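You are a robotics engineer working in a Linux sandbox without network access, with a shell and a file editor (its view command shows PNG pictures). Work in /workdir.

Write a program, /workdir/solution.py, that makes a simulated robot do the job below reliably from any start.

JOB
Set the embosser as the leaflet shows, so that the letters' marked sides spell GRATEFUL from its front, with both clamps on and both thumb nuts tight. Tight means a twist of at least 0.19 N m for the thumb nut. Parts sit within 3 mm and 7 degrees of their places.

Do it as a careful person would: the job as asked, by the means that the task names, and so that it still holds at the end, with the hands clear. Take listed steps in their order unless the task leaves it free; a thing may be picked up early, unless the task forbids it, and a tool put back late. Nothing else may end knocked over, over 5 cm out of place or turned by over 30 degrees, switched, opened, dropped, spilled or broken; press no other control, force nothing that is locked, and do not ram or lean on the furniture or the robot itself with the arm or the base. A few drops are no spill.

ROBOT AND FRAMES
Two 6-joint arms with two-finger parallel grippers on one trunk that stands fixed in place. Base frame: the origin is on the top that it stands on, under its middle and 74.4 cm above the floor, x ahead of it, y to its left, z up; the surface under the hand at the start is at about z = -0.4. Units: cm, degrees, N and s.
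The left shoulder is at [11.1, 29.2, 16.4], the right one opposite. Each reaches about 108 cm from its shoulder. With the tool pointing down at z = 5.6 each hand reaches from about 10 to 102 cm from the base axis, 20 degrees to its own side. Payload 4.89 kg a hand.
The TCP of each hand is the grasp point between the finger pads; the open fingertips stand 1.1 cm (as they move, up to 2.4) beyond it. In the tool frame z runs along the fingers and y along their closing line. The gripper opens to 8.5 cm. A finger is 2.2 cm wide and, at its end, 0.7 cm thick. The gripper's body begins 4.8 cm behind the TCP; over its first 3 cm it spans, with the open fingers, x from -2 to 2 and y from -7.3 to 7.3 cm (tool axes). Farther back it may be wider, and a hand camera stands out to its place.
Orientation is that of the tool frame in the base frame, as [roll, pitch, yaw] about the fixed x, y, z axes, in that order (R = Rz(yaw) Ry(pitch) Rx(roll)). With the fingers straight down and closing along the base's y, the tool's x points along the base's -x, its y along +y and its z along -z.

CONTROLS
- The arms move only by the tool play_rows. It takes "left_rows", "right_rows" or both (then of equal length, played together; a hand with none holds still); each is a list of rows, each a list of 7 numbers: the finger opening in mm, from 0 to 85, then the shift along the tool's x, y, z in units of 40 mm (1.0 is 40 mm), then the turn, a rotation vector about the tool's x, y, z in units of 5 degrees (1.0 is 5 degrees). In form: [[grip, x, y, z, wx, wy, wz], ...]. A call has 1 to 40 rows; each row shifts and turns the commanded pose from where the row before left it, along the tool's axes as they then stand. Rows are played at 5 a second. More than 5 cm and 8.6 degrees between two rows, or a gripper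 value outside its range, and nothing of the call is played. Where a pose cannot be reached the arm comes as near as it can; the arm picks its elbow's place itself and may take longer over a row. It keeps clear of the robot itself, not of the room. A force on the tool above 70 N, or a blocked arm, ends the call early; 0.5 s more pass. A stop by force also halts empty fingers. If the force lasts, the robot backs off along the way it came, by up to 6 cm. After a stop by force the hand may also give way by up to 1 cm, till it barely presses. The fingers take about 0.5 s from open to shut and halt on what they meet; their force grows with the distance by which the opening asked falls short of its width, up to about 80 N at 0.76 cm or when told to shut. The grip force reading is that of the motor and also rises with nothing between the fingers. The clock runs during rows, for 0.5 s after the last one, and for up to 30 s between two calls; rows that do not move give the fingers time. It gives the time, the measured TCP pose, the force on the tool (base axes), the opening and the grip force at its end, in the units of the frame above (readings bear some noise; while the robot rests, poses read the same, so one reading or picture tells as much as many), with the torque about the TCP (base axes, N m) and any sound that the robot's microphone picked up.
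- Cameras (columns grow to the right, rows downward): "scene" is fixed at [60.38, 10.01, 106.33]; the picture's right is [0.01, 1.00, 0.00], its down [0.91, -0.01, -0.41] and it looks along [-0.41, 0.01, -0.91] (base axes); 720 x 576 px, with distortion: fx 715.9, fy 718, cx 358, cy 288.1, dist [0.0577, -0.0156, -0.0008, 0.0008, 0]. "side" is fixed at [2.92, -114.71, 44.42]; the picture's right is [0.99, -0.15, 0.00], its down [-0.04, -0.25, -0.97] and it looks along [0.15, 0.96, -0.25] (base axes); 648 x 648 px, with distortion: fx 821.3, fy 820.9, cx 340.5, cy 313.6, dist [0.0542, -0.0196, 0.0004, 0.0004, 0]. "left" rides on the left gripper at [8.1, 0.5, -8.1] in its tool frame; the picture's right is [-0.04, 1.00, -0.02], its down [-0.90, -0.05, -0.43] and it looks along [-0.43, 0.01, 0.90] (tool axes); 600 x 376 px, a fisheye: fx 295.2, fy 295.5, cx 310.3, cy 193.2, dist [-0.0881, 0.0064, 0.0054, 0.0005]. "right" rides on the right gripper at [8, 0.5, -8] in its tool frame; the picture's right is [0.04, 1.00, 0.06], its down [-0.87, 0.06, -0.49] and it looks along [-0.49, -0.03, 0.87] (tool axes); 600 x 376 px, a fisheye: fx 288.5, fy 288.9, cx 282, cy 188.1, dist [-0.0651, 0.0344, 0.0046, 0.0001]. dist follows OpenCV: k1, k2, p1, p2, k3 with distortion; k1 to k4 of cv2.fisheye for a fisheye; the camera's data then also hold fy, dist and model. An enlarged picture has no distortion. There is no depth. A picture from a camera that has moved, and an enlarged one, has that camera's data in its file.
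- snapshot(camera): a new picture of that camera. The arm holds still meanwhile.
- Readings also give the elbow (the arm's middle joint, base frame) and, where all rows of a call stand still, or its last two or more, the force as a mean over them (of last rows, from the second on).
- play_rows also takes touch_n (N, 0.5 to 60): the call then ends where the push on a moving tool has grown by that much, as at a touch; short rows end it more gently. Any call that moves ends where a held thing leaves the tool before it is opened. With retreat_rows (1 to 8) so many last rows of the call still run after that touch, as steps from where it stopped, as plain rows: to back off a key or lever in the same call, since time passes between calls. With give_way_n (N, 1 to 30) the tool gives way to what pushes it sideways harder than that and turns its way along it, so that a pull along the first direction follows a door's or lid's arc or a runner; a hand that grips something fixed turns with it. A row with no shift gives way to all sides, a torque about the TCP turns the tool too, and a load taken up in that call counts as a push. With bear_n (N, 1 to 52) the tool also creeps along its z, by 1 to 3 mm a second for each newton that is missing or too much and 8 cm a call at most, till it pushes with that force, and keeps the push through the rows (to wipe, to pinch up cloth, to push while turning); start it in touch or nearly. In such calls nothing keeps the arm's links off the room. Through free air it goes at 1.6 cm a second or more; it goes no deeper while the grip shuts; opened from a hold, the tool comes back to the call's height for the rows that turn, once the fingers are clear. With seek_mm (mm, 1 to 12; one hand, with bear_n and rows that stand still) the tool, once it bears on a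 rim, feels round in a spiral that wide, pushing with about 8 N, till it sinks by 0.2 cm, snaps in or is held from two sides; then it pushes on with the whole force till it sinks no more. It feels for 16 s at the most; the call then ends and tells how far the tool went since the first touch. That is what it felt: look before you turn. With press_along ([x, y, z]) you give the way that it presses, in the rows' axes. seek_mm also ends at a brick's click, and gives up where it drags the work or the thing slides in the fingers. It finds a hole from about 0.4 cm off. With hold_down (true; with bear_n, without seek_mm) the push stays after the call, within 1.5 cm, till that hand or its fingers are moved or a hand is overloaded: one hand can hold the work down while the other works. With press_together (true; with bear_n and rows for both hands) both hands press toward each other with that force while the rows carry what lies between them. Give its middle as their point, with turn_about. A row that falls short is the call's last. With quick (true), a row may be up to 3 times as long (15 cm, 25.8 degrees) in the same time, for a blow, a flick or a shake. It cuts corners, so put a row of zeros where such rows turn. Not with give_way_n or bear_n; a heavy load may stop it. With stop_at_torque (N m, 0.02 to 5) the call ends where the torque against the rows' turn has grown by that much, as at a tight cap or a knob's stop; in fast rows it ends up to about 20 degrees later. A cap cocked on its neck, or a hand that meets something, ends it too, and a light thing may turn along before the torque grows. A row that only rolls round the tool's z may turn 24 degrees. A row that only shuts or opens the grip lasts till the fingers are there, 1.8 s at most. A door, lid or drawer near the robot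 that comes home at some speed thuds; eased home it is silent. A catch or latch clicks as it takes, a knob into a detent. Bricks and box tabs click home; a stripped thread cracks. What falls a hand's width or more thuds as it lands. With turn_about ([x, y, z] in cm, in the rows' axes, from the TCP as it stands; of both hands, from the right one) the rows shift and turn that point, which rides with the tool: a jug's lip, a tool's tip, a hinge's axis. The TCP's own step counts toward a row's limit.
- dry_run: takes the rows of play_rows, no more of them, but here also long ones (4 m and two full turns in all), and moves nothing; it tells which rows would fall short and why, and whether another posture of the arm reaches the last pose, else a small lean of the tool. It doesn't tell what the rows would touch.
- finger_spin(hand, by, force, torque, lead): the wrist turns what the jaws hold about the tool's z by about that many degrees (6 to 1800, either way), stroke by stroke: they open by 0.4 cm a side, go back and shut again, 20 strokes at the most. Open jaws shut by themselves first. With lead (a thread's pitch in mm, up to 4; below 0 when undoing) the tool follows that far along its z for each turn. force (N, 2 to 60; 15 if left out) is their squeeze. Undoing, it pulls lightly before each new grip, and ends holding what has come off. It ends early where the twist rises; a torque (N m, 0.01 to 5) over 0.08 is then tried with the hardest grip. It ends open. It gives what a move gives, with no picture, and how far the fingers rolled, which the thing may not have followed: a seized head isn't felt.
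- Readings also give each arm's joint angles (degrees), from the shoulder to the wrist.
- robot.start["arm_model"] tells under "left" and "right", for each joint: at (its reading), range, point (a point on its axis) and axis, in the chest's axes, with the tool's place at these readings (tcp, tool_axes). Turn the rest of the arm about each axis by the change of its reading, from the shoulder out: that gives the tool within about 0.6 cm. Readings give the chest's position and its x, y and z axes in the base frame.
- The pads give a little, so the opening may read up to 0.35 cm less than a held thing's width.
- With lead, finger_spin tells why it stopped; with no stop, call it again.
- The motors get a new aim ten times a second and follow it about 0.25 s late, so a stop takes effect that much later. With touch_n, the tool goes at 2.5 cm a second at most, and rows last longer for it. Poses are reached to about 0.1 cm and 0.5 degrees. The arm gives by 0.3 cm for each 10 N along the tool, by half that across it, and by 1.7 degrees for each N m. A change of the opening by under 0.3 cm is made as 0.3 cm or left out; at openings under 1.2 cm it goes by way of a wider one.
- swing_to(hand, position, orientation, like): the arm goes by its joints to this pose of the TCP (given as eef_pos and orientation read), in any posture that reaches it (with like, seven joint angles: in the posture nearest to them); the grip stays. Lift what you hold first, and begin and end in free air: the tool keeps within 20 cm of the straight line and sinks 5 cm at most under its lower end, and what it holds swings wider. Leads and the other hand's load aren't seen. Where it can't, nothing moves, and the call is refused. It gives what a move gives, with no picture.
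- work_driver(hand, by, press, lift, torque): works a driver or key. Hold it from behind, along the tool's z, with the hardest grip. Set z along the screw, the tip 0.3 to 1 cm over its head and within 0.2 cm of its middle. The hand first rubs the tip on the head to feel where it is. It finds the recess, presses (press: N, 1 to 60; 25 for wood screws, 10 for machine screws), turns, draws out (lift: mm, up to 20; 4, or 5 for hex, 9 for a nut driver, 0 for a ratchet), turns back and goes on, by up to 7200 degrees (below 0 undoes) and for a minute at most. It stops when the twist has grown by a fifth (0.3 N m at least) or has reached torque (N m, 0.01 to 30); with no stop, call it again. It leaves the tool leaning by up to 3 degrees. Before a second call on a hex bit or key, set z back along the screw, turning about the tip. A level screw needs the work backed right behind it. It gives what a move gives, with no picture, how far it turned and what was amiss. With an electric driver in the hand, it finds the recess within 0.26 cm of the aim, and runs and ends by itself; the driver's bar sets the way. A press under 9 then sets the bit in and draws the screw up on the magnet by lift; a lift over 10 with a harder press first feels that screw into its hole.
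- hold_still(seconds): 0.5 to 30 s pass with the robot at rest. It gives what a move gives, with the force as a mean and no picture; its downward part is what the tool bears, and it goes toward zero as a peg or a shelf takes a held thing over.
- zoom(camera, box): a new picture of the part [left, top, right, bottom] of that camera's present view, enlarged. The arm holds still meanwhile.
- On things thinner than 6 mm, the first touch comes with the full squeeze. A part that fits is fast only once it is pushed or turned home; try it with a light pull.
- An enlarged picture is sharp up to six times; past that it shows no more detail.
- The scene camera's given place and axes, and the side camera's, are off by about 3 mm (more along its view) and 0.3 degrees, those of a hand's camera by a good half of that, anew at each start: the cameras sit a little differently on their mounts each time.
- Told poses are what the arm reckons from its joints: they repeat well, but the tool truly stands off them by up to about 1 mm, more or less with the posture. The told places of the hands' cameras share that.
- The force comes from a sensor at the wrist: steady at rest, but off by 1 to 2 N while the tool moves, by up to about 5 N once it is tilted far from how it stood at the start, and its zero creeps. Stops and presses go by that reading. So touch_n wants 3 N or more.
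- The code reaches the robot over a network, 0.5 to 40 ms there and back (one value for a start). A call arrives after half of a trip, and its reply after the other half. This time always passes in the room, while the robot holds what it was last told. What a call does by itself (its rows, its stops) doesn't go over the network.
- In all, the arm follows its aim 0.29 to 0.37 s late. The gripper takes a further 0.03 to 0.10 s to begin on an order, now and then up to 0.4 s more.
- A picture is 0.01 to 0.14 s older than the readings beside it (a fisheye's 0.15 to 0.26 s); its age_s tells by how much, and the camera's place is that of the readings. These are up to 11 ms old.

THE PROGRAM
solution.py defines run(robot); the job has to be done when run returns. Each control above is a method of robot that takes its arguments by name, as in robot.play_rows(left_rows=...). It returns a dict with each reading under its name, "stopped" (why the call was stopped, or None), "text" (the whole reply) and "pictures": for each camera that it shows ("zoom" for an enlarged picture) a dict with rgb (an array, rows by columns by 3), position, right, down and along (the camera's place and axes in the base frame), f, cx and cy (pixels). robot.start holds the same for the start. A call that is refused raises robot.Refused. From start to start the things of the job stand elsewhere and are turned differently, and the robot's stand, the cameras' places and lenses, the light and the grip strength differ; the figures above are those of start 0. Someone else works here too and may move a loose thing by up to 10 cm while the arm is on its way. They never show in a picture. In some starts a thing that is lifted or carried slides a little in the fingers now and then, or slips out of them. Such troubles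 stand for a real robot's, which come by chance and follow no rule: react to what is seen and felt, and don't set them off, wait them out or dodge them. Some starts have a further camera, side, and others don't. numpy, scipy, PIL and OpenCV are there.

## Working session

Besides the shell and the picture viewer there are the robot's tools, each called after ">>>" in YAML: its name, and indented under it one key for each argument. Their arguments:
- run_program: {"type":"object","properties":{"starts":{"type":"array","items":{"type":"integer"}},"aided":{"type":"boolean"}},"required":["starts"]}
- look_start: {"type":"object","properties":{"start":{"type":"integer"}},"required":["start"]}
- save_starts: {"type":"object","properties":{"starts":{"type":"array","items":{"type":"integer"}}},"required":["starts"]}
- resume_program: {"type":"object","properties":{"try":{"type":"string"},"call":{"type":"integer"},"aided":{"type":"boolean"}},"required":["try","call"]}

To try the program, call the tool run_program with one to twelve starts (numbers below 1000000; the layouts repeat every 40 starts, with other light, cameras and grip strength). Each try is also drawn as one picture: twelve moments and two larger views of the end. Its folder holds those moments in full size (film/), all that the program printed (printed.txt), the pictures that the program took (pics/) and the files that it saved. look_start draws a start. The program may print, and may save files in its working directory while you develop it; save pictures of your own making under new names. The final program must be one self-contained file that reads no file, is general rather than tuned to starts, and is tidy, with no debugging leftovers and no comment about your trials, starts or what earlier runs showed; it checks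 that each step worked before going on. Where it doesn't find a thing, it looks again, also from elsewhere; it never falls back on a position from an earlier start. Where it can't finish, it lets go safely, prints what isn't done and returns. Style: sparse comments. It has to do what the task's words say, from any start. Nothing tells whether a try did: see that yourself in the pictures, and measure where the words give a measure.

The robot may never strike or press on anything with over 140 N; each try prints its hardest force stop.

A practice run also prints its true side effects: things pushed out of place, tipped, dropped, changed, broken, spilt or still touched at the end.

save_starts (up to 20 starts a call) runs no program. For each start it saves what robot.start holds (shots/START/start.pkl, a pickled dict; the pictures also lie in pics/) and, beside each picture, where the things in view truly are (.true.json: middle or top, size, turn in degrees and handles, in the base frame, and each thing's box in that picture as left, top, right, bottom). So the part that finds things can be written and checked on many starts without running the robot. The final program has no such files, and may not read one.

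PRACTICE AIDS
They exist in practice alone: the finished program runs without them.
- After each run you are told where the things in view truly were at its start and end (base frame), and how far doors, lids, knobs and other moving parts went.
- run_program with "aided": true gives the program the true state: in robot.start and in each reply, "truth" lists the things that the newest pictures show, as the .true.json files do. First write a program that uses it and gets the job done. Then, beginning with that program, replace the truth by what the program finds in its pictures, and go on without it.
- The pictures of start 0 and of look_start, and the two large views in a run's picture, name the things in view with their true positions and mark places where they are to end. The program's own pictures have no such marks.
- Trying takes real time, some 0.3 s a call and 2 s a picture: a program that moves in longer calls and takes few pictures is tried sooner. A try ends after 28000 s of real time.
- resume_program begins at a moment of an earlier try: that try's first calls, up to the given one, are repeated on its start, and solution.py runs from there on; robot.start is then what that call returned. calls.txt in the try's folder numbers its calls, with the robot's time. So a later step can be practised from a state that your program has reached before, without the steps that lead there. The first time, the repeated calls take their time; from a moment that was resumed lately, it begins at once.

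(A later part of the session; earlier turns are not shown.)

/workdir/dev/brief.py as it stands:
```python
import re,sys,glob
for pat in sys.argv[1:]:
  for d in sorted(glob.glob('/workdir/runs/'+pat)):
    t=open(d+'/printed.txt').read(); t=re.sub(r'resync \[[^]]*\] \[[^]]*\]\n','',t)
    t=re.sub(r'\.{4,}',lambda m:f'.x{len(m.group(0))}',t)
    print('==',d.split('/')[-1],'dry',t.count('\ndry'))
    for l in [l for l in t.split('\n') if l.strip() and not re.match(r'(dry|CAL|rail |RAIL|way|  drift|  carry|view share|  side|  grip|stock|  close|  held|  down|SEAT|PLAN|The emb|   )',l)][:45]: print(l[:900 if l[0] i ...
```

```bash
cd /workdir && ls; ls -d tries/03* 2>/dev/null | head -30; python3 dev/brief.py '032_*' | cut -c1-1200; cat /tmp/x.py
```

```text
__pycache__
build.sh
dev
pics
runs
shots
solution.py
src
src_v1
src_v2a
src_v2b
start0
view
== 032_start12 dry 3
  eased [-0.01, -0.02, 2.26]
  eased [0.25, -0.01, 2.21]
  eased [-0.18, -0.04, 0.13]
  eased [-0.08, -0.04, 0.52]
TURN left thumb nut left 10 0.0
open w3.09 0,3,4 F0,0,0 | back 0,3,4 F0,0,0 | sq20 -2,-6,4 F0,-2,1 | end -2,6,8 F0,4,0 | y77 z2.8 y6 z2.8 
open w3.09 -2,6,9 F0,0,1 | back 6,-2,9 F0,1,1 | fix -5,1,0 F0,1,1 | sq20 -5,-5,-3 F-1,-3,1 | end -4,8,-1 F-3,-1,1 | y6 z2.8 y-66 z2.8 
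open w3.15 3,1,-7 F1,0,1 | back 1,3,-5 F0,1,1 | sq20 3,-6,-9 F3,-4,0 | end 2,8,-9 F2,1,-2 | y-66 z2.8 y-139 z2.8 
open w3.13 3,7,2 F1,0,1 | back -5,6,-2 F0,1,0 | sq20 -6,-7,-7 F-1,-3,1 | end -7,8,-5 F1,5,0 | y-139 z2.8 y148 z2.7 
open w3.15 -7,8,-5 F1,0,0 | back 2,-5,0 F0,1,0 | sq20 2,-7,-1 F0,1,0 | end 0,5,-2 F1,1,0 | y148 z2.7 y76 z2.7 
open w3.13 1,5,-1 F0,0,0 | back -4,2,1 F0,1,1 | sq20 -6,-6,-1 F0,-3,0 | end -5,6,1 F1,4,0 | y76 z2.7 y7 z2.7 
open w3.13 -5,6,1 F1,0,0 | back 3,-4,5 F0,1,1 | sq20 3,-8,3 F-1,-4,1 | end 2,5,2 F-1,5,3 | y7 z2.7 y-65 z2.7 
open w3.15 3,7,15 F1,0,0 | back 0,1,-4 F0,1,0 | sq20 4,-6,-5 F0,-2,0 | end 3,6,-4 F1,1,0 | y-65 z2.7 y-138 z2.7 
open w3.13 2,-1,-3 F1,0,0 | back 2,0,-1 F0,0,0 | sq21 3,-6,-3 F4,-4,1 | end 4,5,-3 F1,1,0 | y-138 z2.7 y150 z2.6 
open w3.15 4,5,-2 F1,0,0 | back -3,5,0 F0,1,0 | sq20 -4,-7,-4 F0,-2,0 | end -5,5,-2 F1,4,0 | y150 z2.6 y77 z2.6 
open w3.13 -5,5,-2 F1,0,0 | back 3,-6,0 F0,0,0 | sq20 3,-8,-2 F0,1,0 | end 1,7,1 F1,2,0 | y77 z2.6 y6 z2.6 
open w3.13 4,-2,3 F1,0,0 | back 4,4,5 F0,1,0 | sq20 2,-7,-5 F0,-2,1 | end -1,6,-2 F1,1,0 | y6 z2.6 y-66 z2.6 
open w3.15 -1,6,-1 F1,0,0 | back -7,2,2 F0,1,1 | sq20 -3,-6,-2 F0,-4,0 | end -5,5,1 F1,5,0 | y-66 z2.6 y-139 z2.6 
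open w3.13 -5,5,1 F1,0,0 | back 2,-5,-5 F0,1,0 | sq20 2,-8,-6 F1,1,0 | end 2,5,-1 F1,1,0 | y-139 z2.6 y149 z2.5 
open w3.15 2,-5,-2 F1,0,0 | back 3,1,0 F0,1,0 | sq20 1,-5,-3 F0,-3,1 | end 0,6,-2 F1,1,1 | y149 z2.5 y76 z2.5 
open w3.13 0,6,-2 F1,0,1 | back -6,2,1 F0,1,0 | sq20 -5,-7,-1 F0,-2,0 | end -2,4,1 F1,5,0 | y76 z2.5 y7 z2.5 
open w3.13 -3,5,1 F1,0,0 | back 1,-5,2 F0,1,0 | sq20 1,-8,0 F0,-3,0 | end 2,5,2 F1,5,0 | y7 z2.5 y-66 z2.5 
open w3.15 1,6,3 F1,0,0 | back 0,1,-2 F0,1,1 | sq21 1,-7,-4 F0,-3,0 | end -1,5,-2 F1,5,1 | y-66 z2.5 y-138 z2.5 
open w3.13 -2,5,-2 F1,0,1 | back 4,-1,1 F0,1,0 | sq20 4,-6,-1 F-1,-4,0 | end 3,5,-3 F0,1,0 | y-138 z2.5 y150 z2.4 
open w3.15 2,-5,-1 F1,0,0 | back -1,2,2 F0,1,0 | sq20 1,-8,-3 F0,-3,1 | end -3,6,-3 F1,0,0 | y150 z2.4 y77 z2.4 
open w3.13 -1,-5,-1 F1,0,0 | back 5,-2,1 F1,1,1 | sq20 4,-6,-1 F0,-3,1 | end -1,5,1 F1,1,0 | y77 z2.4 y7 z2.4 
open w3.13 -1,5,1 F1,0,0 | back -5,0,-4 F0,0,0 | sq20 -5,-7,-5 F-1,-2,1 | end -7,5,-3 F-3,4,0 | y7 z2.4 y-65 z2.4 
open w3.15 -7,5,-2 F1,0,0 | back 5,6,-2 F0,1,1 | fix -8,-7,-1 F0,1,1 | sq20 -8,-10,-3 F0,1,0 | end -8,5,-1 F-3,3,0 | y-65 z2.4 y-137 z2.4 
open w3.13 -8,5,0 F1,-1,0 | back 4,1,1 F1,1,0 | sq20 3,-8,-2 F0,-3,1 | end 1,6,1 F1,5,1 | y-138 z2.4 y151 z2.4 
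open w3.15 1,6,2 F1,0,1 | back 2,2,4 F1,1,1 | sq20 4,-8,-1 F0,-3,1 | end 1,7,2 F1,1,1 | y151 z2.4 y79 z2.3 
open w3.15 2,-3,2 F0,0,0 | back 5,1,4 F0,1,0 | sq20 6,-7,3 F3,-5,1 | end 2,7,3 F1,1,0 | y79 z2.3 y8 z2.3 
open w3.13 2,7,3 F1,0,1 | back -5,5,1 F0,1,0 | sq20 -5,-6,-5 F0,-2,1 | end -4,7,-3 F1,4,0 | y8 z2.3 y-64 z2.3 
open w3.15 -4,7,-2 F1,0,0 | back 4,-3,3 F1,1,1 | sq20 4,-6,1 F0,1,0 | end 1,7,1 F2,1,0 | y-64 z2.3 y-137 z2.3 
open w3.13 1,7,1 F1,0,1 | back -2,2,0 F1,1,1 | sq20 -2,-8,-2 F0,-3,0 | end -4,6,1 F1,5,1 | y-137 z2.3 y152 z2.3 
open w3.13 -4,6,1 F1,0,0 | back 3,-3,1 F0,1,0 | sq20 3,-8,-1 F0,1,0 | end -2,-5,0 F1,1,1 | y152 z2.3 y140 z2.3 STOP 0.12
open w3.15 -2,-5,0 F1,1,1 | back 0,-5,1 F1,1,0 | sq41 0,-5,0 F1,2,-1 | end -2,-2,1 F0,1,1 | y140 z2.3 y128 z2.3 STOP 0.40
open w3.15 -1,-2,1 F1,1,0 | back -1,-3,2 F1,1,1 | sq42 0,-5,1 F0,0,1 | end 1,-5,1 F1,1,1 | y128 z2.3 y128 z2.3 STOP 0.12
open w3.13 1,-5,1 F0,1,1 | back 1,-5,1 F1,1,1 | sq41 2,-5,1 F0,-1,0 | end 0,-2,2 F1,2,0 | y128 z2.3 y126 z2.3 STOP 0.40
open w3.09 0,-2,2 F1,1,1 | back 0,-2,3 F1,1,0 | sq42 0,-6,1 F1,2,-1 | end 1,-5,2 F1,1,0 | y126 z2.3 y126 z2.3 STOP 0.12
open w3.13 1,-5,2 F1,1,1 | back 1,-5,3 F1,0,0 | sq41 0,-6,2 F1,1,-1 | end -2,-1,3 F0,1,0 | y126 z2.3 y126 z2.3 STOP 0.40
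[last 2 False y125]
== 032_start30 dry 0
  eased [-0.02, -0.01, 0.02]
  eased [0.01, 0.01, 0.7]
TURN left thumb nut left 11 0.0
open w3.27 3,2,1 F0,0,0 | back 3,2,1 F0,0,0 | sq21 2,3,0 F0,0,0 | end 4,-1,2 F0,0,0 | y49 z4.0 y-32 z3.9 
open w3.35 4,-1,3 F0,0,0 | back 1,3,5 F0,-1,0 | sq38 1,3,4 F0,0,0 | end 2,-1,6 F0,1,4 | y-32 z3.9 y-111 z3.9 
open w3.35 2,-1,-3 F-1,0,0 | back 1,1,-1 F0,0,0 | sq22 1,3,-2 F0,0,0 | end 2,-1,1 F0,0,0 | y-112 z3.9 y169 z3.9 
open w3.35 2,-1,1 F0,0,0 | back 1,0,3 F0,0,0 | sq22 1,3,2 F0,0,0 | end 2,-1,4 F0,0,0 | y169 z3.9 y89 z3.9 
open w3.35 0,-1,-4 F0,0,0 | back 1,-2,-2 F0,-1,0 | sq38 1,0,-3 F0,0,0 | end -1,-2,0 F0,0,0 | y89 z3.9 y9 z3.8 
open w3.40 -1,-2,0 F0,0,0 | back 1,-3,1 F0,0,0 | sq21 0,-1,0 F0,0,0 | end 0,1,3 F0,0,0 | y9 z3.8 y-71 z3.8 
open w3.35 -1,1,-3 F0,0,0 | back -1,-2,-1 F0,-1,0 | sq22 -1,-2,-1 F0,-1,0 | end -2,0,1 F0,0,0 | y-71 z3.8 y-151 z3.8 
open w3.35 -2,0,2 F0,0,0 | back 0,-4,4 F0,0,0 | sq34 3,-2,-3 F0,0,0 | end 1,-1,-1 F0,0,0 | y-151 z3.8 y129 z3.8 
open w3.33 1,-1,-1 F-1,0,0 | back 0,1,2 F0,0,0 | sq22 1,-2,1 F-2,-4,0 | end -1,0,3 F0,1,3 | y129 z3.8 y49 z3.7 
open w3.35 11,-5,-6 F0,0,1 | back 7,9,-3 F0,0,0 | fix -11,-3,-1 F0,-1,0 | sq22 -11,1,-2 F-3,1,0 | end -10,-3,0 F-4,1,0 | y49 z3.7 y-31 z3.7 
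open w3.35 0,-6,1 F-1,0,0 | back 7,-2,4 F0,-1,0 | fix -4,1,-6 F0,-1,0 | sq34 -3,0,-6 F0,-1,0 | end -2,-4,-4 F-4,0,0 | y-31 z3.7 y-111 z3.7 
open w3.33 4,-2,-2 F0,0,0 | back 4,4,0 F0,0,0 | sq22 3,0,-1 F0,0,0 | end 2,-1,2 F0,0,0 | y-111 z3.7 y169 z3.7 
open w3.40 2,-1,2 F-1,0,0 | back 0,1,4 F0,0,0 | sq22 0,1,3 F0,0,0 | end -1,-1,5 F-1,1,3 | y169 z3.7 y89 z3.7 
open w3.35 -2,2,-1 F-1,0,0 | back -3,-2,1 F0,0,0 | sq33 -3,0,0 F0,0,0 | end -4,-1,2 F-4,1,0 | y89 z3.7 y9 z3.6 
open w3.33 -6,-2,3 F0,0,0 | back 0,2,1 F0,0,0 | sq22 0,-1,1 F0,0,0 | end -1,-1,3 F0,0,0 | y9 z3.6 y-70 z3.6 
open w3.40 -1,-1,4 F0,0,0 | back 1,-2,-1 F0,-1,0 | sq22 1,-1,-3 F0,0,0 | end 1,-1,0 F-1,0,0 | y-70 z3.6 y-151 z3.6 
open w3.35 1,-1,0 F-1,0,0 | back 1,-1,1 F0,0,0 | sq34 1,-1,1 F0,0,0 | end 1,-3,3 F0,0,0 | y-151 z3.6 y129 z3.6 
open w3.33 -1,-2,-8 F0,0,0 | back 1,0,-5 F0,-1,0 | sq22 1,0,-5 F0,-1,0 | end -1,-2,-3 F0,0,0 | y129 z3.6 y50 z3.5 
open w3.40 0,-2,-1 F0,0,0 | back 1,-2,0 F0,0,0 | sq22 0,1,-1 F0,0,0 | end -2,-2,1 F0,0,0 | y50 z3.5 y-30 z3.5 
open w3.35 -2,-2,2 F0,0,0 | back -2,-4,3 F0,0,0 | sq34 -2,-2,2 F0,0,0 | end -4,-1,5 F-4,2,0 | y-30 z3.5 y-111 z3.5 
open w3.33 -4,-1,5 F-1,0,0 | back 3,6,-1 F0,-1,0 | sq21 3,0,-3 F0,-1,0 | end 2,-2,-1 F0,0,0 | y-111 z3.5 y170 z3.5 
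open w3.40 2,-2,0 F0,0,0 | back 1,0,1 F0,0,0 | sq22 1,1,0 F0,0,-1 | end 0,-2,2 F-1,0,0 | y170 z3.5 y90 z3.4 
open w3.35 -1,-2,1 F-1,0,0 | back 0,-1,2 F0,0,-1 | sq38 -1,-1,1 F0,0,0 | end -2,-2,4 F0,0,0 | y90 z3.4 y10 z3.4 
open w3.27 -3,0,-2 F0,0,0 | back 0,-2,0 F0,0,0 | sq22 0,-1,-1 F0,0,0 | end -1,-1,2 F0,-1,0 | y10 z3.4 y-70 z3.4 
open w3.40 -1,-1,2 F0,0,0 | back 2,-2,-1 F0,0,0 | sq22 -3,-1,-2 F0,-1,0 | end -3,-2,1 F-4,-2,-1 | y-70 z3.4 y-150 z3.4 
open w3.35 -3,-2,1 F0,0,-1 | back -2,6,5 F0,0,0 | sq34 0,-1,-2 F0,0,0 | end -4,-1,0 F0,0,0 | y-150 z3.4 y130 z3.3 
open w3.33 -5,-2,0 F0,0,0 | back 1,-5,-4 F0,0,0 | sq22 1,-2,-5 F0,0,0 | end -3,-2,-2 F-1,-4,-1 | y130 z3.3 y50 z3.3 
open w3.40 1,9,-3 F0,0,0 | back 0,3,-2 F0,0,0 | sq22 -1,1,-2 F0,0,0 | end -2,0,0 F-1,0,0 | y50 z3.3 y-30 z3.3 
open w3.35 -2,0,0 F-1,0,0 | back -1,-3,2 F0,0,0 | sq34 -1,1,2 F0,0,0 | end -3,0,7 F0,0,0 | y-30 z3.3 y-110 z3.3 
open w3.33 2,9,-2 F0,0,0 | back -8,2,0 F0,0,0 | fix 5,4,-2 F0,0,-1 | sq22 4,-1,-2 F0,0,0 | end 2,-1,0 F0,0,0 | y-110 z3.3 y170 z3.3 
open w3.40 2,-1,1 F0,0,0 | back 0,2,3 F0,0,0 | sq22 1,0,3 F0,0,0 | end -1,-2,6 F0,0,0 | y170 z3.3 y90 z3.2 
open w3.35 -1,-1,-1 F0,0,0 | back 0,-2,1 F0,0,0 | sq34 -1,-2,0 F0,-1,0 | end -1,-1,2 F0,0,0 | y90 z3.2 y9 z3.2 
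open w3.33 -1,-1,3 F0,0,0 | back -1,-3,4 F0,-1,0 | sq21 -1,-2,4 F0,-1,0 | end 0,-2,4 F0,0,0 | y9 z3.2 y-46 z3.2 STOP 0.12
open w3.35 -1,-2,4 F-1,0,1 | back -1,-2,5 F0,-1,0 | sq44 0,1,5 F0,-1,0 | end -1,0,6 F0,1,0 | y-46 z3.2 y-50 z3.2 STOP 0.40
open w3.35 -1,0,6 F0,-1,0 | back -1,0,6 F0,0,0 | sq43 -1,1,7 F0,1,0 | end -1,1,7 F0,0,0 | y-49 z3.2 y-51 z3.2 STOP 0.12
open w3.35 -1,1,7 F0,0,0 | back -1,1,7 F0,-1,0 | sq43 -2,1,7 F0,0,-1 | end -3,1,7 F-1,0,0 | y-51 z3.2 y-55 z3.2 STOP 0.40
open w3.35 -3,1,8 F0,0,0 | back -3,1,8 F0,0,0 | sq55 -2,1,9 F0,1,-1 | end -4,1,9 F-1,0,0 | y-55 z3.2 y-59 z3.2 STOP 0.12
open w3.40 -5,1,10 F0,-1,0 | back -6,2,-3 F-1,-1,0 | sq55 -6,2,-3 F-1,-1,0 | end -6,2,-3 F0,0,0 | y-59 z3.2 y-60 z3.2 STOP 0.40
[last 2 True y-65]
== 032_start38 dry 1
  eased [0.06, -0.03, -0.13]
  eased [-0.01, 0.01, 0.51]
TURN left thumb nut left 11 0.0
open w3.20 4,-4,0 F0,0,0 | back 4,-4,0 F0,0,0 | sq30 4,1,1 F0,0,0 | end 4,2,4 F3,-1,-1 | y15 z3.6 y-65 z3.6 
open w3.24 -6,7,3 F0,0,0 | back -7,-3,6 F1,0,0 | fix 8,3,-4 F1,0,0 | sq24 8,3,-5 F1,0,0 | end 11,1,-3 F3,-1,-2 | y-65 z3.6 y-145 z3.5 
open w3.20 1,-5,-2 F0,-1,-1 | back 5,1,1 F0,0,0 | sq24 6,4,1 F0,0,0 | end 7,2,3 F3,-1,0 | y-145 z3.5 y135 z3.5 
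open w3.24 -2,7,-6 F0,-1,0 | back -6,1,-2 F2,0,0 | sq30 -7,2,-2 F1,0,0 | end 0,3,-1 F0,0,0 | y135 z3.5 y55 z3.5 
open w3.16 1,2,-1 F0,0,0 | back -1,3,3 F0,0,0 | sq24 -1,4,3 F0,0,0 | end 0,3,6 F0,3,2 | y55 z3.5 y-25 z3.5 
open w3.20 1,2,17 F0,0,0 | back 4,-2,-2 F0,0,0 | sq24 3,3,-1 F2,4,-1 | end 3,3,4 F3,-2,0 | y-25 z3.5 y-105 z3.5 
open w3.24 -6,5,-5 F0,-1,0 | back -5,-4,-3 F1,0,0 | sq30 -4,1,-3 F1,-1,0 | end -2,2,0 F0,-1,0 | y-105 z3.5 y176 z3.4 
open w3.16 -2,2,0 F0,-1,0 | back -2,-1,2 F0,0,-1 | sq24 -2,0,2 F0,0,-1 | end 0,2,4 F0,0,0 | y176 z3.4 y96 z3.4 
open w3.20 4,2,-5 F0,0,1 | back -1,4,-2 F0,0,0 | sq18 -1,3,-2 F0,0,0 | end 5,1,0 F1,2,-1 | y96 z3.4 y16 z3.4 
open w3.24 5,1,-2 F0,-2,-1 | back 7,2,3 F1,0,1 | fix -2,-7,-6 F1,0,0 | sq30 -3,3,-3 F3,4,-1 | end 0,3,-1 F0,-1,-1 | y16 z3.4 y-64 z3.4 
open w3.16 1,2,-1 F0,-1,0 | back -1,3,2 F0,0,0 | sq24 -2,4,2 F0,0,-1 | end 2,4,2 F0,-1,0 | y-64 z3.4 y-144 z3.3 
open w3.24 2,4,3 F1,-1,0 | back -3,3,5 F0,0,-1 | sq24 -2,2,2 F0,0,-1 | end 3,4,4 F-1,-1,3 | y-144 z3.3 y136 z3.3 
open w3.20 1,2,-3 F0,-2,1 | back -1,2,1 F1,0,0 | sq18 -1,2,0 F1,-1,0 | end 2,3,2 F0,0,-1 | y136 z3.3 y57 z3.3 
open w3.20 2,3,0 F0,0,-1 | back -1,3,-5 F1,0,0 | sq24 -1,2,-6 F0,0,-1 | end 2,3,-3 F1,-1,1 | y57 z3.3 y-23 z3.3 
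open w3.24 3,2,-3 F1,-1,1 | back -4,-2,0 F1,0,0 | sq24 -4,1,1 F-3,2,0 | end 0,1,3 F1,1,-1 | y-23 z3.3 y-103 z3.3 
open w3.20 -2,-3,3 F1,0,0 | back 3,-1,4 F0,0,0 | sq30 4,2,4 F1,0,0 | end 8,1,2 F3,-1,0 | y-103 z3.3 y177 z3.2 
open w3.16 0,5,-2 F1,0,0 | back -4,1,0 F0,0,0 | sq24 -4,4,1 F0,0,0 | end 2,4,2 F0,0,4 | y177 z3.2 y97 z3.2 
open w3.24 -1,3,-3 F0,-1,0 | back -3,0,0 F2,0,1 | sq24 -3,3,-6 F1,0,1 | end 4,3,-3 F2,3,0 | y97 z3.2 y17 z3.2 
open w3.20 4,5,-3 F1,-1,0 | back 9,0,-1 F0,0,0 | fix -5,-6,2 F0,0,0 | sq31 -7,3,3 F-3,1,0 | end -3,4,4 F-4,1,4 | y17 z3.2 y-64 z3.2 
open w3.16 -4,2,14 F0,0,0 | back -1,6,-7 F0,0,0 | fix -4,-3,5 F0,0,0 | sq24 -4,1,6 F-3,2,-1 | end 0,2,8 F1,3,0 | y-64 z3.2 y-144 z3.1 
open w3.24 0,2,8 F0,0,0 | back 4,0,1 F0,0,0 | sq24 4,2,1 F1,0,0 | end 9,2,5 F4,1,0 | y-144 z3.1 y136 z3.1 
open w3.24 9,2,5 F0,0,0 | back 3,-1,-2 F1,0,0 | sq30 3,1,-3 F1,0,0 | end 6,1,1 F0,0,0 | y136 z3.1 y56 z3.1 
open w3.16 6,1,1 F0,0,0 | back -2,2,4 F1,0,1 | sq24 -2,2,4 F1,0,0 | end -1,3,6 F-1,-1,3 | y56 z3.1 y-24 z3.1 
open w3.24 4,3,-5 F0,-1,0 | back -2,5,-1 F1,1,0 | sq24 -2,5,-2 F1,0,0 | end 5,4,0 F0,0,-1 | y-24 z3.1 y-84 z3.1 STOP 0.12
open w3.16 5,4,0 F0,-1,0 | back -2,4,2 F1,0,0 | sq30 -1,3,1 F1,-1,0 | end 4,3,1 F0,-1,1 | y-84 z3.1 y-86 z3.1 
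open w3.20 3,3,-1 F0,0,0 | back -2,4,2 F1,1,0 | sq31 -1,3,-3 F1,2,-2 | end -1,3,-2 F1,0,0 | y-86 z3.1 y-79 z3.1 STOP 0.12
open w3.16 -1,3,-2 F0,0,1 | back -1,3,-2 F1,-1,0 | sq30 -1,3,-2 F1,0,-1 | end -1,3,-1 F1,0,0 | y-79 z3.1 y-86 z3.1 STOP 0.38
open w3.20 -1,3,-1 F0,0,0 | back -2,4,0 F1,0,1 | sq31 -1,3,0 F0,0,-1 | end 0,3,1 F1,0,-1 | y-86 z3.1 y-86 z3.1 STOP 0.12
open w3.20 -1,3,1 F1,0,0 | back -1,3,2 F1,0,-1 | sq31 0,2,1 F0,1,-2 | end -2,4,2 F0,-1,0 | y-86 z3.1 y-86 z3.1 
open w3.20 -1,3,3 F0,-1,0 | back -2,0,-1 F0,0,1 | sq30 -2,2,0 F0,-1,1 | end -1,3,0 F1,0,1 | y-86 z3.1 y-86 z3.1 STOP 0.12
open w3.20 -1,3,1 F1,0,0 | back -1,3,1 F1,0,1 | sq30 -1,3,1 F1,1,0 | end 0,3,2 F1,-1,0 | y-86 z3.1 y-86 z3.1 STOP 0.36
open w3.20 -1,3,2 F1,-1,1 | back -1,3,3 F1,-1,1 | sq31 -1,2,3 F0,-2,1 | end 0,2,4 F0,0,0 | y-86 z3.1 y-86 z3.1 STOP 0.12
open w3.24 1,3,4 F0,0,1 | back 1,3,4 F0,0,1 | sq31 0,2,3 F0,1,0 | end 0,3,5 F0,-1,0 | y-86 z3.1 y-86 z3.1 STOP 0.36
[last 2 False y-86]
== 032_start7 dry 0
  eased [0.13, 0.01, 0.11]
  eased [0.01, -0.03, 0.46]
TURN left thumb nut right 11 0.0
open w3.37 6,0,-6 F0,0,0 | back 7,1,-6 F0,0,0 | fix -7,6,8 F0,0,0 | sq31 -5,1,5 F0,0,0 | end 2,1,4 F1,3,1 | y159 z3.4 y79 z3.4 
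open w3.40 -4,-8,-5 F0,0,1 | back 6,-3,-2 F0,0,1 | sq23 6,0,-1 F2,4,0 | end 8,2,1 F6,1,0 | y79 z3.4 y0 z3.4 
open w3.37 8,2,2 F0,0,1 | back 1,-6,2 F0,0,1 | sq24 1,1,7 F0,3,0 | end 2,1,9 F0,0,3 | y0 z3.4 y-81 z3.3 
open w3.37 3,2,-4 F0,0,1 | back -2,3,-2 F0,0,1 | sq30 -2,2,-3 F0,0,1 | end 2,1,0 F0,0,1 | y-81 z3.3 y-161 z3.3 
open w3.40 2,1,0 F0,0,1 | back -1,1,0 F0,0,0 | sq24 -1,2,0 F0,0,1 | end 3,4,3 F0,0,1 | y-161 z3.3 y119 z3.3 
open w3.37 3,3,4 F0,-1,1 | back -3,3,-1 F0,0,0 | sq22 -2,2,-2 F0,0,0 | end 2,3,1 F2,2,0 | y119 z3.3 y39 z3.3 
open w3.37 -4,-6,3 F0,0,0 | back 5,-5,4 F0,0,1 | sq30 5,1,3 F0,0,0 | end 8,3,5 F4,1,0 | y39 z3.3 y-41 z3.2 
open w3.40 8,3,6 F0,0,0 | back 3,-4,-1 F0,0,1 | sq23 4,0,-1 F0,0,0 | end 8,2,1 F0,1,1 | y-41 z3.2 y-120 z3.2 
open w3.37 8,2,1 F0,0,1 | back -1,5,2 F0,0,1 | sq24 -1,5,1 F0,-1,1 | end 5,3,4 F0,0,0 | y-120 z3.2 y160 z3.2 
open w3.37 2,3,-2 F0,0,1 | back -2,2,1 F0,0,1 | sq27 -3,3,1 F0,0,0 | end 3,2,3 F1,0,0 | y160 z3.2 y80 z3.2 
open w3.40 3,2,3 F1,0,0 | back 0,1,-1 F1,0,0 | sq23 -1,4,-1 F0,1,1 | end 3,3,1 F2,3,0 | y80 z3.2 y0 z3.1 
open w3.37 -4,-5,2 F0,0,0 | back -1,-3,3 F0,0,1 | sq23 -1,1,2 F0,2,0 | end 0,3,4 F0,0,1 | y0 z3.1 y-81 z3.1 
open w3.37 -2,2,-1 F0,0,1 | back -2,-1,1 F0,1,1 | sq30 -2,0,1 F0,0,0 | end 0,2,3 F0,-1,1 | y-81 z3.1 y-161 z3.1 
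open w3.40 1,1,-3 F0,-1,1 | back -1,1,-1 F1,0,1 | sq24 -2,0,-3 F0,0,1 | end 1,1,0 F0,0,1 | y-161 z3.1 y119 z3.1 
open w3.40 -1,0,0 F1,0,1 | back -1,-1,2 F0,1,0 | sq23 -1,1,2 F0,1,0 | end 1,2,4 F2,2,0 | y119 z3.1 y39 z3.1 
open w3.37 -4,-6,-7 F1,0,0 | back 5,-6,-5 F0,0,1 | fix -2,2,7 F0,0,0 | sq31 -2,3,6 F0,0,0 | end 1,2,9 F0,0,3 | y39 z3.1 y-41 z3.0 
open w3.40 2,3,-3 F0,0,1 | back -3,2,-1 F0,0,1 | sq23 -2,4,-2 F0,0,1 | end 3,2,1 F0,0,0 | y-41 z3.0 y-122 z3.0 
open w3.40 3,2,1 F0,0,1 | back -1,1,2 F0,0,0 | sq21 -2,3,1 F-1,2,0 | end 1,1,6 F0,0,0 | y-122 z3.0 y158 z3.0 
open w3.37 1,0,6 F0,0,0 | back 0,0,1 F0,0,1 | sq30 -1,4,-1 F0,0,1 | end 3,1,2 F0,0,1 | y158 z3.0 y78 z3.0 
open w3.40 2,1,2 F0,0,1 | back -2,3,3 F0,0,1 | sq23 -2,4,3 F0,0,0 | end -1,0,5 F0,-1,1 | y78 z3.0 y-2 z2.9 
open w3.40 1,0,-6 F0,0,1 | back 0,1,-4 F0,0,1 | sq22 0,1,-4 F0,0,0 | end 2,-1,-2 F0,0,1 | y-2 z2.9 y-82 z2.9 
open w3.37 2,-1,-2 F0,0,0 | back -1,4,1 F0,0,0 | sq30 -1,2,-1 F0,0,0 | end 4,2,1 F2,2,0 | y-82 z2.9 y-162 z2.9 
open w3.40 1,-8,2 F0,0,1 | back 7,0,3 F0,0,0 | sq23 6,5,4 F0,0,1 | end 2,-1,8 F0,0,1 | y-162 z2.9 y122 z2.9 
open w3.37 2,-1,-2 F0,0,1 | back 0,-1,-1 F0,0,1 | sq23 0,3,-1 F0,0,1 | end 0,3,-1 F0,0,0 | y122 z2.9 y118 z2.9 STOP 0.12
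open w3.37 0,3,-1 F0,-1,0 | back -1,2,0 F0,0,1 | sq47 0,3,-1 F0,0,-1 | end 0,3,-1 F0,0,1 | y118 z2.9 y109 z2.9 STOP 0.40
open w3.40 0,3,0 F0,0,1 | back 0,2,0 F0,0,1 | sq48 0,3,-1 F0,-1,1 | end 0,2,-1 F0,1,-1 | y109 z2.9 y111 z2.9 STOP 0.12
open w3.33 0,2,-1 F0,0,0 | back 0,2,0 F0,0,0 | sq53 0,2,-1 F0,-1,0 | end 1,3,0 F0,0,1 | y111 z2.9 y110 z2.9 STOP 0.40
open w3.40 2,2,0 F0,-1,0 | back 1,3,0 F0,0,0 | sq49 2,2,-1 F0,-1,0 | end 2,2,0 F0,0,0 | y110 z2.9 y113 z2.9 STOP 0.12
open w3.43 2,2,0 F-1,0,0 | back 2,2,0 F0,0,0 | sq52 3,3,-1 F-1,0,-1 | end 1,3,0 F0,0,0 | y113 z2.9 y112 z2.9 STOP 0.40
[last 2 True y108]
== 032_start70 dry 0
  eased [0.1, 0.0, -0.0]
  eased [-0.04, -0.01, 0.65]
TURN left thumb nut left 11 0.0
open w3.28 6,1,1 F0,0,0 | back 6,1,1 F0,0,0 | sq21 4,-1,0 F0,0,0 | end -1,-4,3 F1,0,0 | y49 z4.0 y-31 z3.9 
open w3.36 -1,-4,3 F0,0,0 | back 2,-2,4 F0,0,0 | sq19 3,-2,1 F0,0,0 | end -1,-4,3 F-3,-2,0 | y-31 z3.9 y-111 z3.9 
open w3.39 4,3,-5 F0,0,0 | back -4,3,-3 F0,0,0 | sq27 -4,-1,-4 F-3,-2,1 | end -8,-3,-1 F-5,0,0 | y-111 z3.9 y170 z3.9 
open w3.33 -8,-3,0 F0,0,0 | back 2,4,2 F0,0,0 | sq25 0,-1,1 F0,0,0 | end -2,-3,4 F0,0,0 | y170 z3.9 y90 z3.9 
open w3.33 -3,0,-5 F0,0,0 | back -1,-3,-3 F0,0,0 | sq19 -1,-1,-3 F0,1,0 | end -4,-3,-1 F-2,-3,0 | y90 z3.9 y10 z3.8 
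open w3.28 1,8,-2 F0,0,0 | back 2,-1,1 F0,0,1 | sq27 3,-3,0 F0,0,0 | end -3,-4,2 F1,0,1 | y10 z3.8 y-70 z3.8 
open w3.36 -3,-4,2 F0,0,0 | back 2,-2,-2 F1,0,0 | sq26 1,-3,-2 F1,0,0 | end -4,-4,0 F-2,-3,0 | y-70 z3.8 y-151 z3.8 
open w3.33 3,3,2 F0,0,0 | back -3,4,4 F0,0,1 | sq20 -4,-2,3 F-2,-3,1 | end -10,-4,4 F-5,0,0 | y-151 z3.8 y130 z3.8 
open w3.33 -11,-4,4 F0,0,0 | back -2,2,-5 F0,1,0 | sq26 -2,-2,-6 F0,1,0 | end -6,-4,-2 F0,0,0 | y130 z3.8 y50 z3.7 
open w3.36 -1,3,2 F0,0,0 | back -2,-2,4 F0,0,0 | sq21 -2,-2,4 F0,0,0 | end -6,-3,8 F0,0,3 | y50 z3.7 y-30 z3.7 
open w3.36 -3,0,-3 F0,0,1 | back -1,-3,-1 F0,0,1 | sq21 -1,0,-2 F0,1,0 | end 0,-1,1 F0,0,0 | y-30 z3.7 y-110 z3.7 
open w3.33 0,0,1 F0,0,1 | back -1,-1,2 F0,1,1 | sq27 -1,0,1 F0,0,1 | end -5,-5,5 F0,-1,0 | y-110 z3.7 y170 z3.7 
open w3.36 -3,-3,-6 F0,-1,0 | back 3,-3,-3 F0,0,0 | sq27 3,-1,-4 F0,1,0 | end 1,-3,-2 F0,0,0 | y170 z3.7 y90 z3.7 
open w3.36 1,-3,-1 F0,0,0 | back 1,0,1 F0,0,1 | sq20 1,0,1 F0,0,0 | end 0,-1,3 F0,0,0 | y90 z3.7 y10 z3.6 
open w3.33 0,-1,3 F0,0,0 | back 0,-1,5 F0,0,0 | sq27 -1,-1,4 F0,0,0 | end -4,-4,5 F-2,-2,1 | y10 z3.6 y-70 z3.6 
open w3.36 4,5,-3 F0,0,0 | back 3,1,-3 F0,1,1 | sq28 3,-3,-4 F1,0,0 | end -3,-1,-2 F0,-1,0 | y-70 z3.6 y-150 z3.6 
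open w3.36 -3,-1,-1 F0,0,1 | back 2,-3,2 F0,0,1 | sq20 2,-2,2 F0,1,0 | end -4,-3,4 F-2,-3,0 | y-150 z3.6 y130 z3.6 
open w3.33 2,5,5 F0,-1,0 | back -5,4,-5 F0,0,0 | fix 3,-3,6 F0,0,0 | sq27 3,-1,5 F0,0,0 | end -2,-5,8 F0,0,0 | y130 z3.6 y50 z3.5 
open w3.36 -4,-3,-3 F0,0,0 | back 2,-6,-1 F0,0,0 | sq27 2,-3,-1 F0,0,0 | end -3,-3,1 F-3,-3,0 | y50 z3.5 y-30 z3.5 
open w3.36 2,6,3 F0,0,1 | back -5,2,5 F0,0,0 | sq20 -4,-3,4 F-2,-3,1 | end -7,-2,5 F-6,-1,0 | y-30 z3.5 y-110 z3.5 
open w3.33 -8,-1,5 F0,0,1 | back 3,7,3 F1,0,1 | fix -4,0,6 F0,0,1 | sq27 -3,-1,1 F0,0,1 | end -8,-1,2 F0,0,0 | y-110 z3.5 y171 z3.5 
open w3.36 -8,-3,-11 F0,0,0 | back 1,-6,-7 F0,0,0 | fix 2,8,5 F0,0,0 | sq27 1,-2,3 F0,0,1 | end -4,-3,6 F0,0,4 | y171 z3.5 y91 z3.4 
open w3.36 -4,1,-1 F0,0,0 | back -1,-6,1 F0,0,0 | sq20 -2,-2,0 F0,0,0 | end -6,-3,2 F0,0,0 | y91 z3.4 y11 z3.4 
open w3.33 -1,4,-7 F0,0,0 | back 0,-8,-6 F0,0,0 | fix 0,7,6 F0,0,1 | sq27 -1,0,5 F2,-2,0 | end -4,-2,7 F0,1,3 | y11 z3.4 y-69 z3.4 
open w3.36 -6,-3,-3 F0,0,1 | back -2,-4,-1 F0,0,0 | sq27 -2,-3,-2 F0,0,0 | end -7,-3,0 F-2,-3,0 | y-69 z3.4 y-149 z3.4 
open w3.36 -3,1,-1 F0,0,1 | back -3,-4,0 F0,0,1 | sq21 -2,1,0 F0,0,1 | end -6,-2,2 F-5,0,0 | y-149 z3.4 y130 z3.3 
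open w3.33 -7,-2,3 F0,0,0 | back 2,4,-3 F0,0,0 | sq26 1,-1,-4 F1,0,0 | end -4,-4,0 F0,-1,0 | y130 z3.3 y50 z3.3 
open w3.36 2,5,0 F0,-1,1 | back -2,-5,-1 F0,0,0 | sq27 -2,-3,-1 F0,0,1 | end -5,-2,1 F-4,-1,1 | y50 z3.3 y-29 z3.3 
open w3.36 -5,-2,2 F0,0,1 | back 0,6,3 F0,0,1 | sq19 0,-1,2 F0,-2,0 | end -4,-3,4 F0,0,0 | y-30 z3.3 y-110 z3.3 
open w3.33 -4,-3,4 F0,0,1 | back 0,-1,1 F0,1,1 | sq26 -1,-2,0 F0,0,1 | end -5,-4,3 F-2,-3,-1 | y-110 z3.3 y170 z3.2 
open w3.36 1,4,4 F0,0,0 | back 1,3,-1 F0,0,1 | sq28 0,-3,-3 F0,1,0 | end -6,-4,-1 F1,-1,0 | y170 z3.2 y90 z3.2 
open w3.36 -7,-2,1 F1,0,1 | back -3,-1,2 F0,0,1 | sq21 -3,-1,2 F0,0,0 | end -5,-1,4 F0,0,1 | y90 z3.2 y10 z3.2 
open w3.33 -6,-3,-6 F1,0,1 | back 5,-4,-5 F1,1,1 | sq27 4,-3,-5 F1,1,1 | end -1,-4,-2 F0,0,1 | y10 z3.2 y-38 z3.2 STOP 0.12
open w3.36 -1,-4,-2 F0,0,1 | back 2,-3,-1 F0,0,0 | sq55 2,-3,-1 F0,0,0 | end 1,-4,-1 F1,1,-1 | y-38 z3.2 y-49 z3.2 STOP 0.40
open w3.39 1,-4,-1 F0,1,0 | back 4,-3,1 F0,0,1 | sq68 4,-1,1 F0,-1,1 | end 4,-1,2 F0,0,1 | y-48 z3.2 y-50 z3.2 STOP 0.12
open w3.33 4,-3,3 F0,0,1 | back 4,-3,3 F0,0,1 | sq55 3,-2,3 F0,-1,0 | end 3,-1,3 F0,1,1 | y-50 z3.2 y-53 z3.2 STOP 0.40
open w3.33 3,-2,4 F0,0,1 | back 3,-1,4 F0,0,1 | sq54 3,-1,4 F0,0,1 | end 3,-1,4 F0,1,0 | y-53 z3.2 y-55 z3.2 STOP 0.12
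open w3.33 3,-1,5 F0,0,1 | back 3,-1,5 F0,0,1 | sq54 3,-1,5 F0,0,1 | end -1,-5,4 F1,0,1 | y-55 z3.2 y-59 z3.2 STOP 0.40
[last 2 False y-59]
== 032_start78 dry 1
  eased [-0.12, 0.01, 0.19]
  eased [0.05, -0.04, 0.45]
TURN left thumb nut left 11 0.0
open w3.19 -1,2,4 F0,0,0 | back -1,2,4 F0,0,0 | sq22 -1,-4,1 F3,-2,-2 | end 5,8,4 F2,4,0 | y15 z3.6 y-65 z3.6 
open w3.17 5,9,4 F0,0,0 | back -1,3,6 F0,0,0 | sq22 -1,-3,3 F0,0,0 | end 5,10,6 F2,4,0 | y-66 z3.6 y-146 z3.5 
open w3.24 6,11,7 F0,-1,0 | back -1,2,2 F0,0,0 | sq23 -2,-3,-1 F0,-3,0 | end 6,11,0 F2,4,0 | y-146 z3.5 y134 z3.5 
open w3.24 7,12,0 F0,0,0 | back 0,-1,3 F0,0,0 | sq19 0,-5,2 F0,-2,0 | end 4,11,5 F1,4,0 | y134 z3.5 y54 z3.5 
open w3.19 4,12,6 F0,0,0 | back -2,-2,-2 F0,0,0 | sq22 -1,-3,-3 F-2,-3,0 | end 3,11,-1 F1,4,0 | y54 z3.5 y-26 z3.5 
open w3.19 3,11,0 F0,0,1 | back 2,4,2 F0,0,0 | sq23 2,-2,-1 F0,-2,0 | end 8,9,0 F2,4,0 | y-26 z3.5 y-107 z3.5 
open w3.24 9,9,1 F0,0,1 | back 0,3,0 F0,0,0 | sq19 0,-3,-2 F0,-3,0 | end 7,8,0 F2,4,0 | y-107 z3.5 y174 z3.4 
open w3.19 7,8,0 F0,0,0 | back 3,0,5 F0,0,0 | sq22 2,-5,3 F0,0,0 | end 6,10,2 F2,4,1 | y174 z3.4 y93 z3.4 
open w3.19 6,10,2 F0,0,0 | back -1,2,-4 F0,0,0 | sq24 -1,-3,-6 F0,-2,0 | end 6,11,-3 F2,4,0 | y93 z3.4 y13 z3.4 
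open w3.24 6,10,-3 F0,0,0 | back 1,3,-1 F0,0,0 | sq19 1,-2,-4 F0,-3,0 | end 3,9,-2 F2,4,0 | y12 z3.4 y-67 z3.4 
open w3.19 3,9,-1 F0,0,0 | back 0,-1,-2 F0,0,0 | sq22 0,-2,-3 F0,0,0 | end 5,9,1 F2,4,0 | y-67 z3.4 y-147 z3.3 
open w3.19 6,10,1 F0,0,0 | back -2,0,3 F0,0,1 | sq24 -2,-2,2 F0,-1,0 | end 3,10,4 F1,4,1 | y-147 z3.3 y133 z3.3 
open w3.24 4,11,4 F0,0,1 | back -1,-4,-5 F0,0,1 | sq20 -1,-4,-6 F0,0,0 | end 3,9,-3 F2,4,0 | y132 z3.3 y53 z3.3 
open w3.19 3,10,-2 F0,0,0 | back 3,2,0 F0,0,0 | sq22 3,-3,-2 F0,-1,0 | end 5,9,0 F2,4,0 | y53 z3.3 y-27 z3.3 
open w3.19 5,9,1 F0,0,0 | back -2,0,2 F0,0,0 | sq24 -1,-3,0 F0,0,0 | end 5,10,2 F1,5,0 | y-27 z3.3 y-108 z3.2 
open w3.24 5,10,3 F0,0,0 | back -1,-1,-6 F0,0,0 | sq20 -2,-3,-8 F0,-1,0 | end 3,11,-4 F1,3,0 | y-108 z3.2 y174 z3.2 
open w3.19 4,12,-4 F0,0,0 | back -2,-2,0 F0,0,1 | sq23 -1,-4,-1 F0,0,0 | end 3,9,0 F1,3,0 | y174 z3.2 y94 z3.2 
open w3.19 4,9,1 F0,0,0 | back 0,3,6 F0,0,0 | sq24 0,-3,3 F0,0,0 | end 5,13,4 F2,4,1 | y94 z3.2 y14 z3.2 
open w3.24 6,13,5 F0,0,1 | back 1,-1,-4 F0,0,0 | sq19 0,-3,-6 F0,-2,0 | end 8,10,-1 F2,4,0 | y13 z3.2 y-67 z3.2 
open w3.19 9,11,-1 F0,0,0 | back 2,-1,0 F0,0,0 | sq22 2,-5,-2 F0,0,0 | end 6,11,1 F1,4,0 | y-67 z3.2 y-147 z3.1 
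open w3.19 7,12,1 F0,0,0 | back -1,2,5 F0,0,0 | sq24 0,-3,2 F0,0,0 | end 6,10,2 F1,4,0 | y-147 z3.1 y133 z3.1 
open w3.24 6,10,3 F0,0,0 | back -2,2,-2 F0,0,0 | sq20 -2,-2,-4 F0,-3,0 | end 4,9,-2 F2,4,-1 | y132 z3.1 y54 z3.1 
open w3.19 5,10,-2 F0,0,0 | back 1,-3,1 F0,0,0 | sq22 1,-5,-1 F0,0,0 | end 5,11,-1 F2,4,0 | y54 z3.1 y-27 z3.1 
open w3.19 6,12,0 F0,0,0 | back -1,-4,-3 F0,0,0 | sq24 -1,-4,-4 F0,0,0 | end 2,5,-2 F0,0,0 | y-27 z3.1 y-73 z3.1 STOP 0.12
open w3.19 2,5,-1 F0,0,0 | back -3,5,2 F0,0,0 | sq50 -4,-1,-3 F1,-5,0 | end 4,0,-3 F0,0,0 | y-73 z3.1 y-94 z3.1 STOP 0.40
open w3.24 3,0,-3 F0,0,0 | back 3,0,-2 F0,1,0 | sq46 3,-3,-4 F3,-2,-1 | end 1,-3,-4 F0,0,0 | y-94 z3.1 y-94 z3.1 STOP 0.12
open w3.19 1,-3,-3 F0,0,0 | back 1,-3,-3 F0,0,0 | sq46 0,-3,-4 F0,-1,0 | end 1,-3,-4 F0,0,0 | y-94 z3.1 y-94 z3.1 STOP 0.40
open w3.19 1,-3,-3 F0,0,1 | back 1,-3,-3 F0,0,0 | sq46 2,-4,-3 F0,-1,0 | end 2,-4,-3 F0,0,0 | y-94 z3.1 y-94 z3.1 STOP 0.12
open w3.19 2,-4,-2 F0,0,0 | back 2,-4,-2 F0,0,0 | sq46 2,-4,-3 F0,-1,0 | end 0,1,-1 F0,0,0 | y-94 z3.1 y-94 z3.1 STOP 0.40
[last 2 False y-94]
_slots = list_slots
def list_slots(): return [s for s in _slots() if s.name.startswith('left')]
def nut_state(arm):
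    T = arm.robot.snapshot(camera=arm.side)['truth']
    T = [t for t in (T['things'] if isinstance(T, dict) else T) if t['name'] == 'thumb nut' and level_gap(t['centre'], arm.pose[:3, 3]) < 3]
    return f"y{T[0].get('turn', T[0].get('yaw')):.0f} z{T[0]['centre'][2]}" if T else 'y?'
def stroke(arm, arc, width, force, twist):
    def st(tag):
        e = (arm.pose[:3, 3] - arc[0][:3, 3]) @ arm.pose[:3, :3]; f = (arm.force - F0[0]) @ arm.pose[:3, :3]
        print(tag, '%d,%d,%d' % tuple(np.rint(100 * e)), 'F%d,%d,%d' % tuple(np.rint(f)), end=' | ')
    if not F0: F0.append(arm.force)
    arm.grip(width + 0.6); st('open w%.2f' % arm.width)
    arm.play([pose for pose in arc[::-1] if pose_gap(pose, arc[0]) < pose_gap(arm.aim, arc[0]) - 0.3] or arc[:1], 2); st('back')
    arm.settle()
    if level_gap(arm.aim[:3, 3], arc[0][:3, 3]) > 0.05:
        arm.move(arc[0]); st('fix')
    y0 = nut_state(arm)
    arm.squeeze(width, force); st('sq%.0f' % arm.grip_force)
    stopped = arm.play(arc[1:], 0, stop_at_torque=twist) or ""; st('end')
    print(y0, nut_state(arm), 'STOP %.2f' % twist if stopped else '')
    return "asked" in stopped
F0 = []
Job.stroke = staticmethod(stroke)
```

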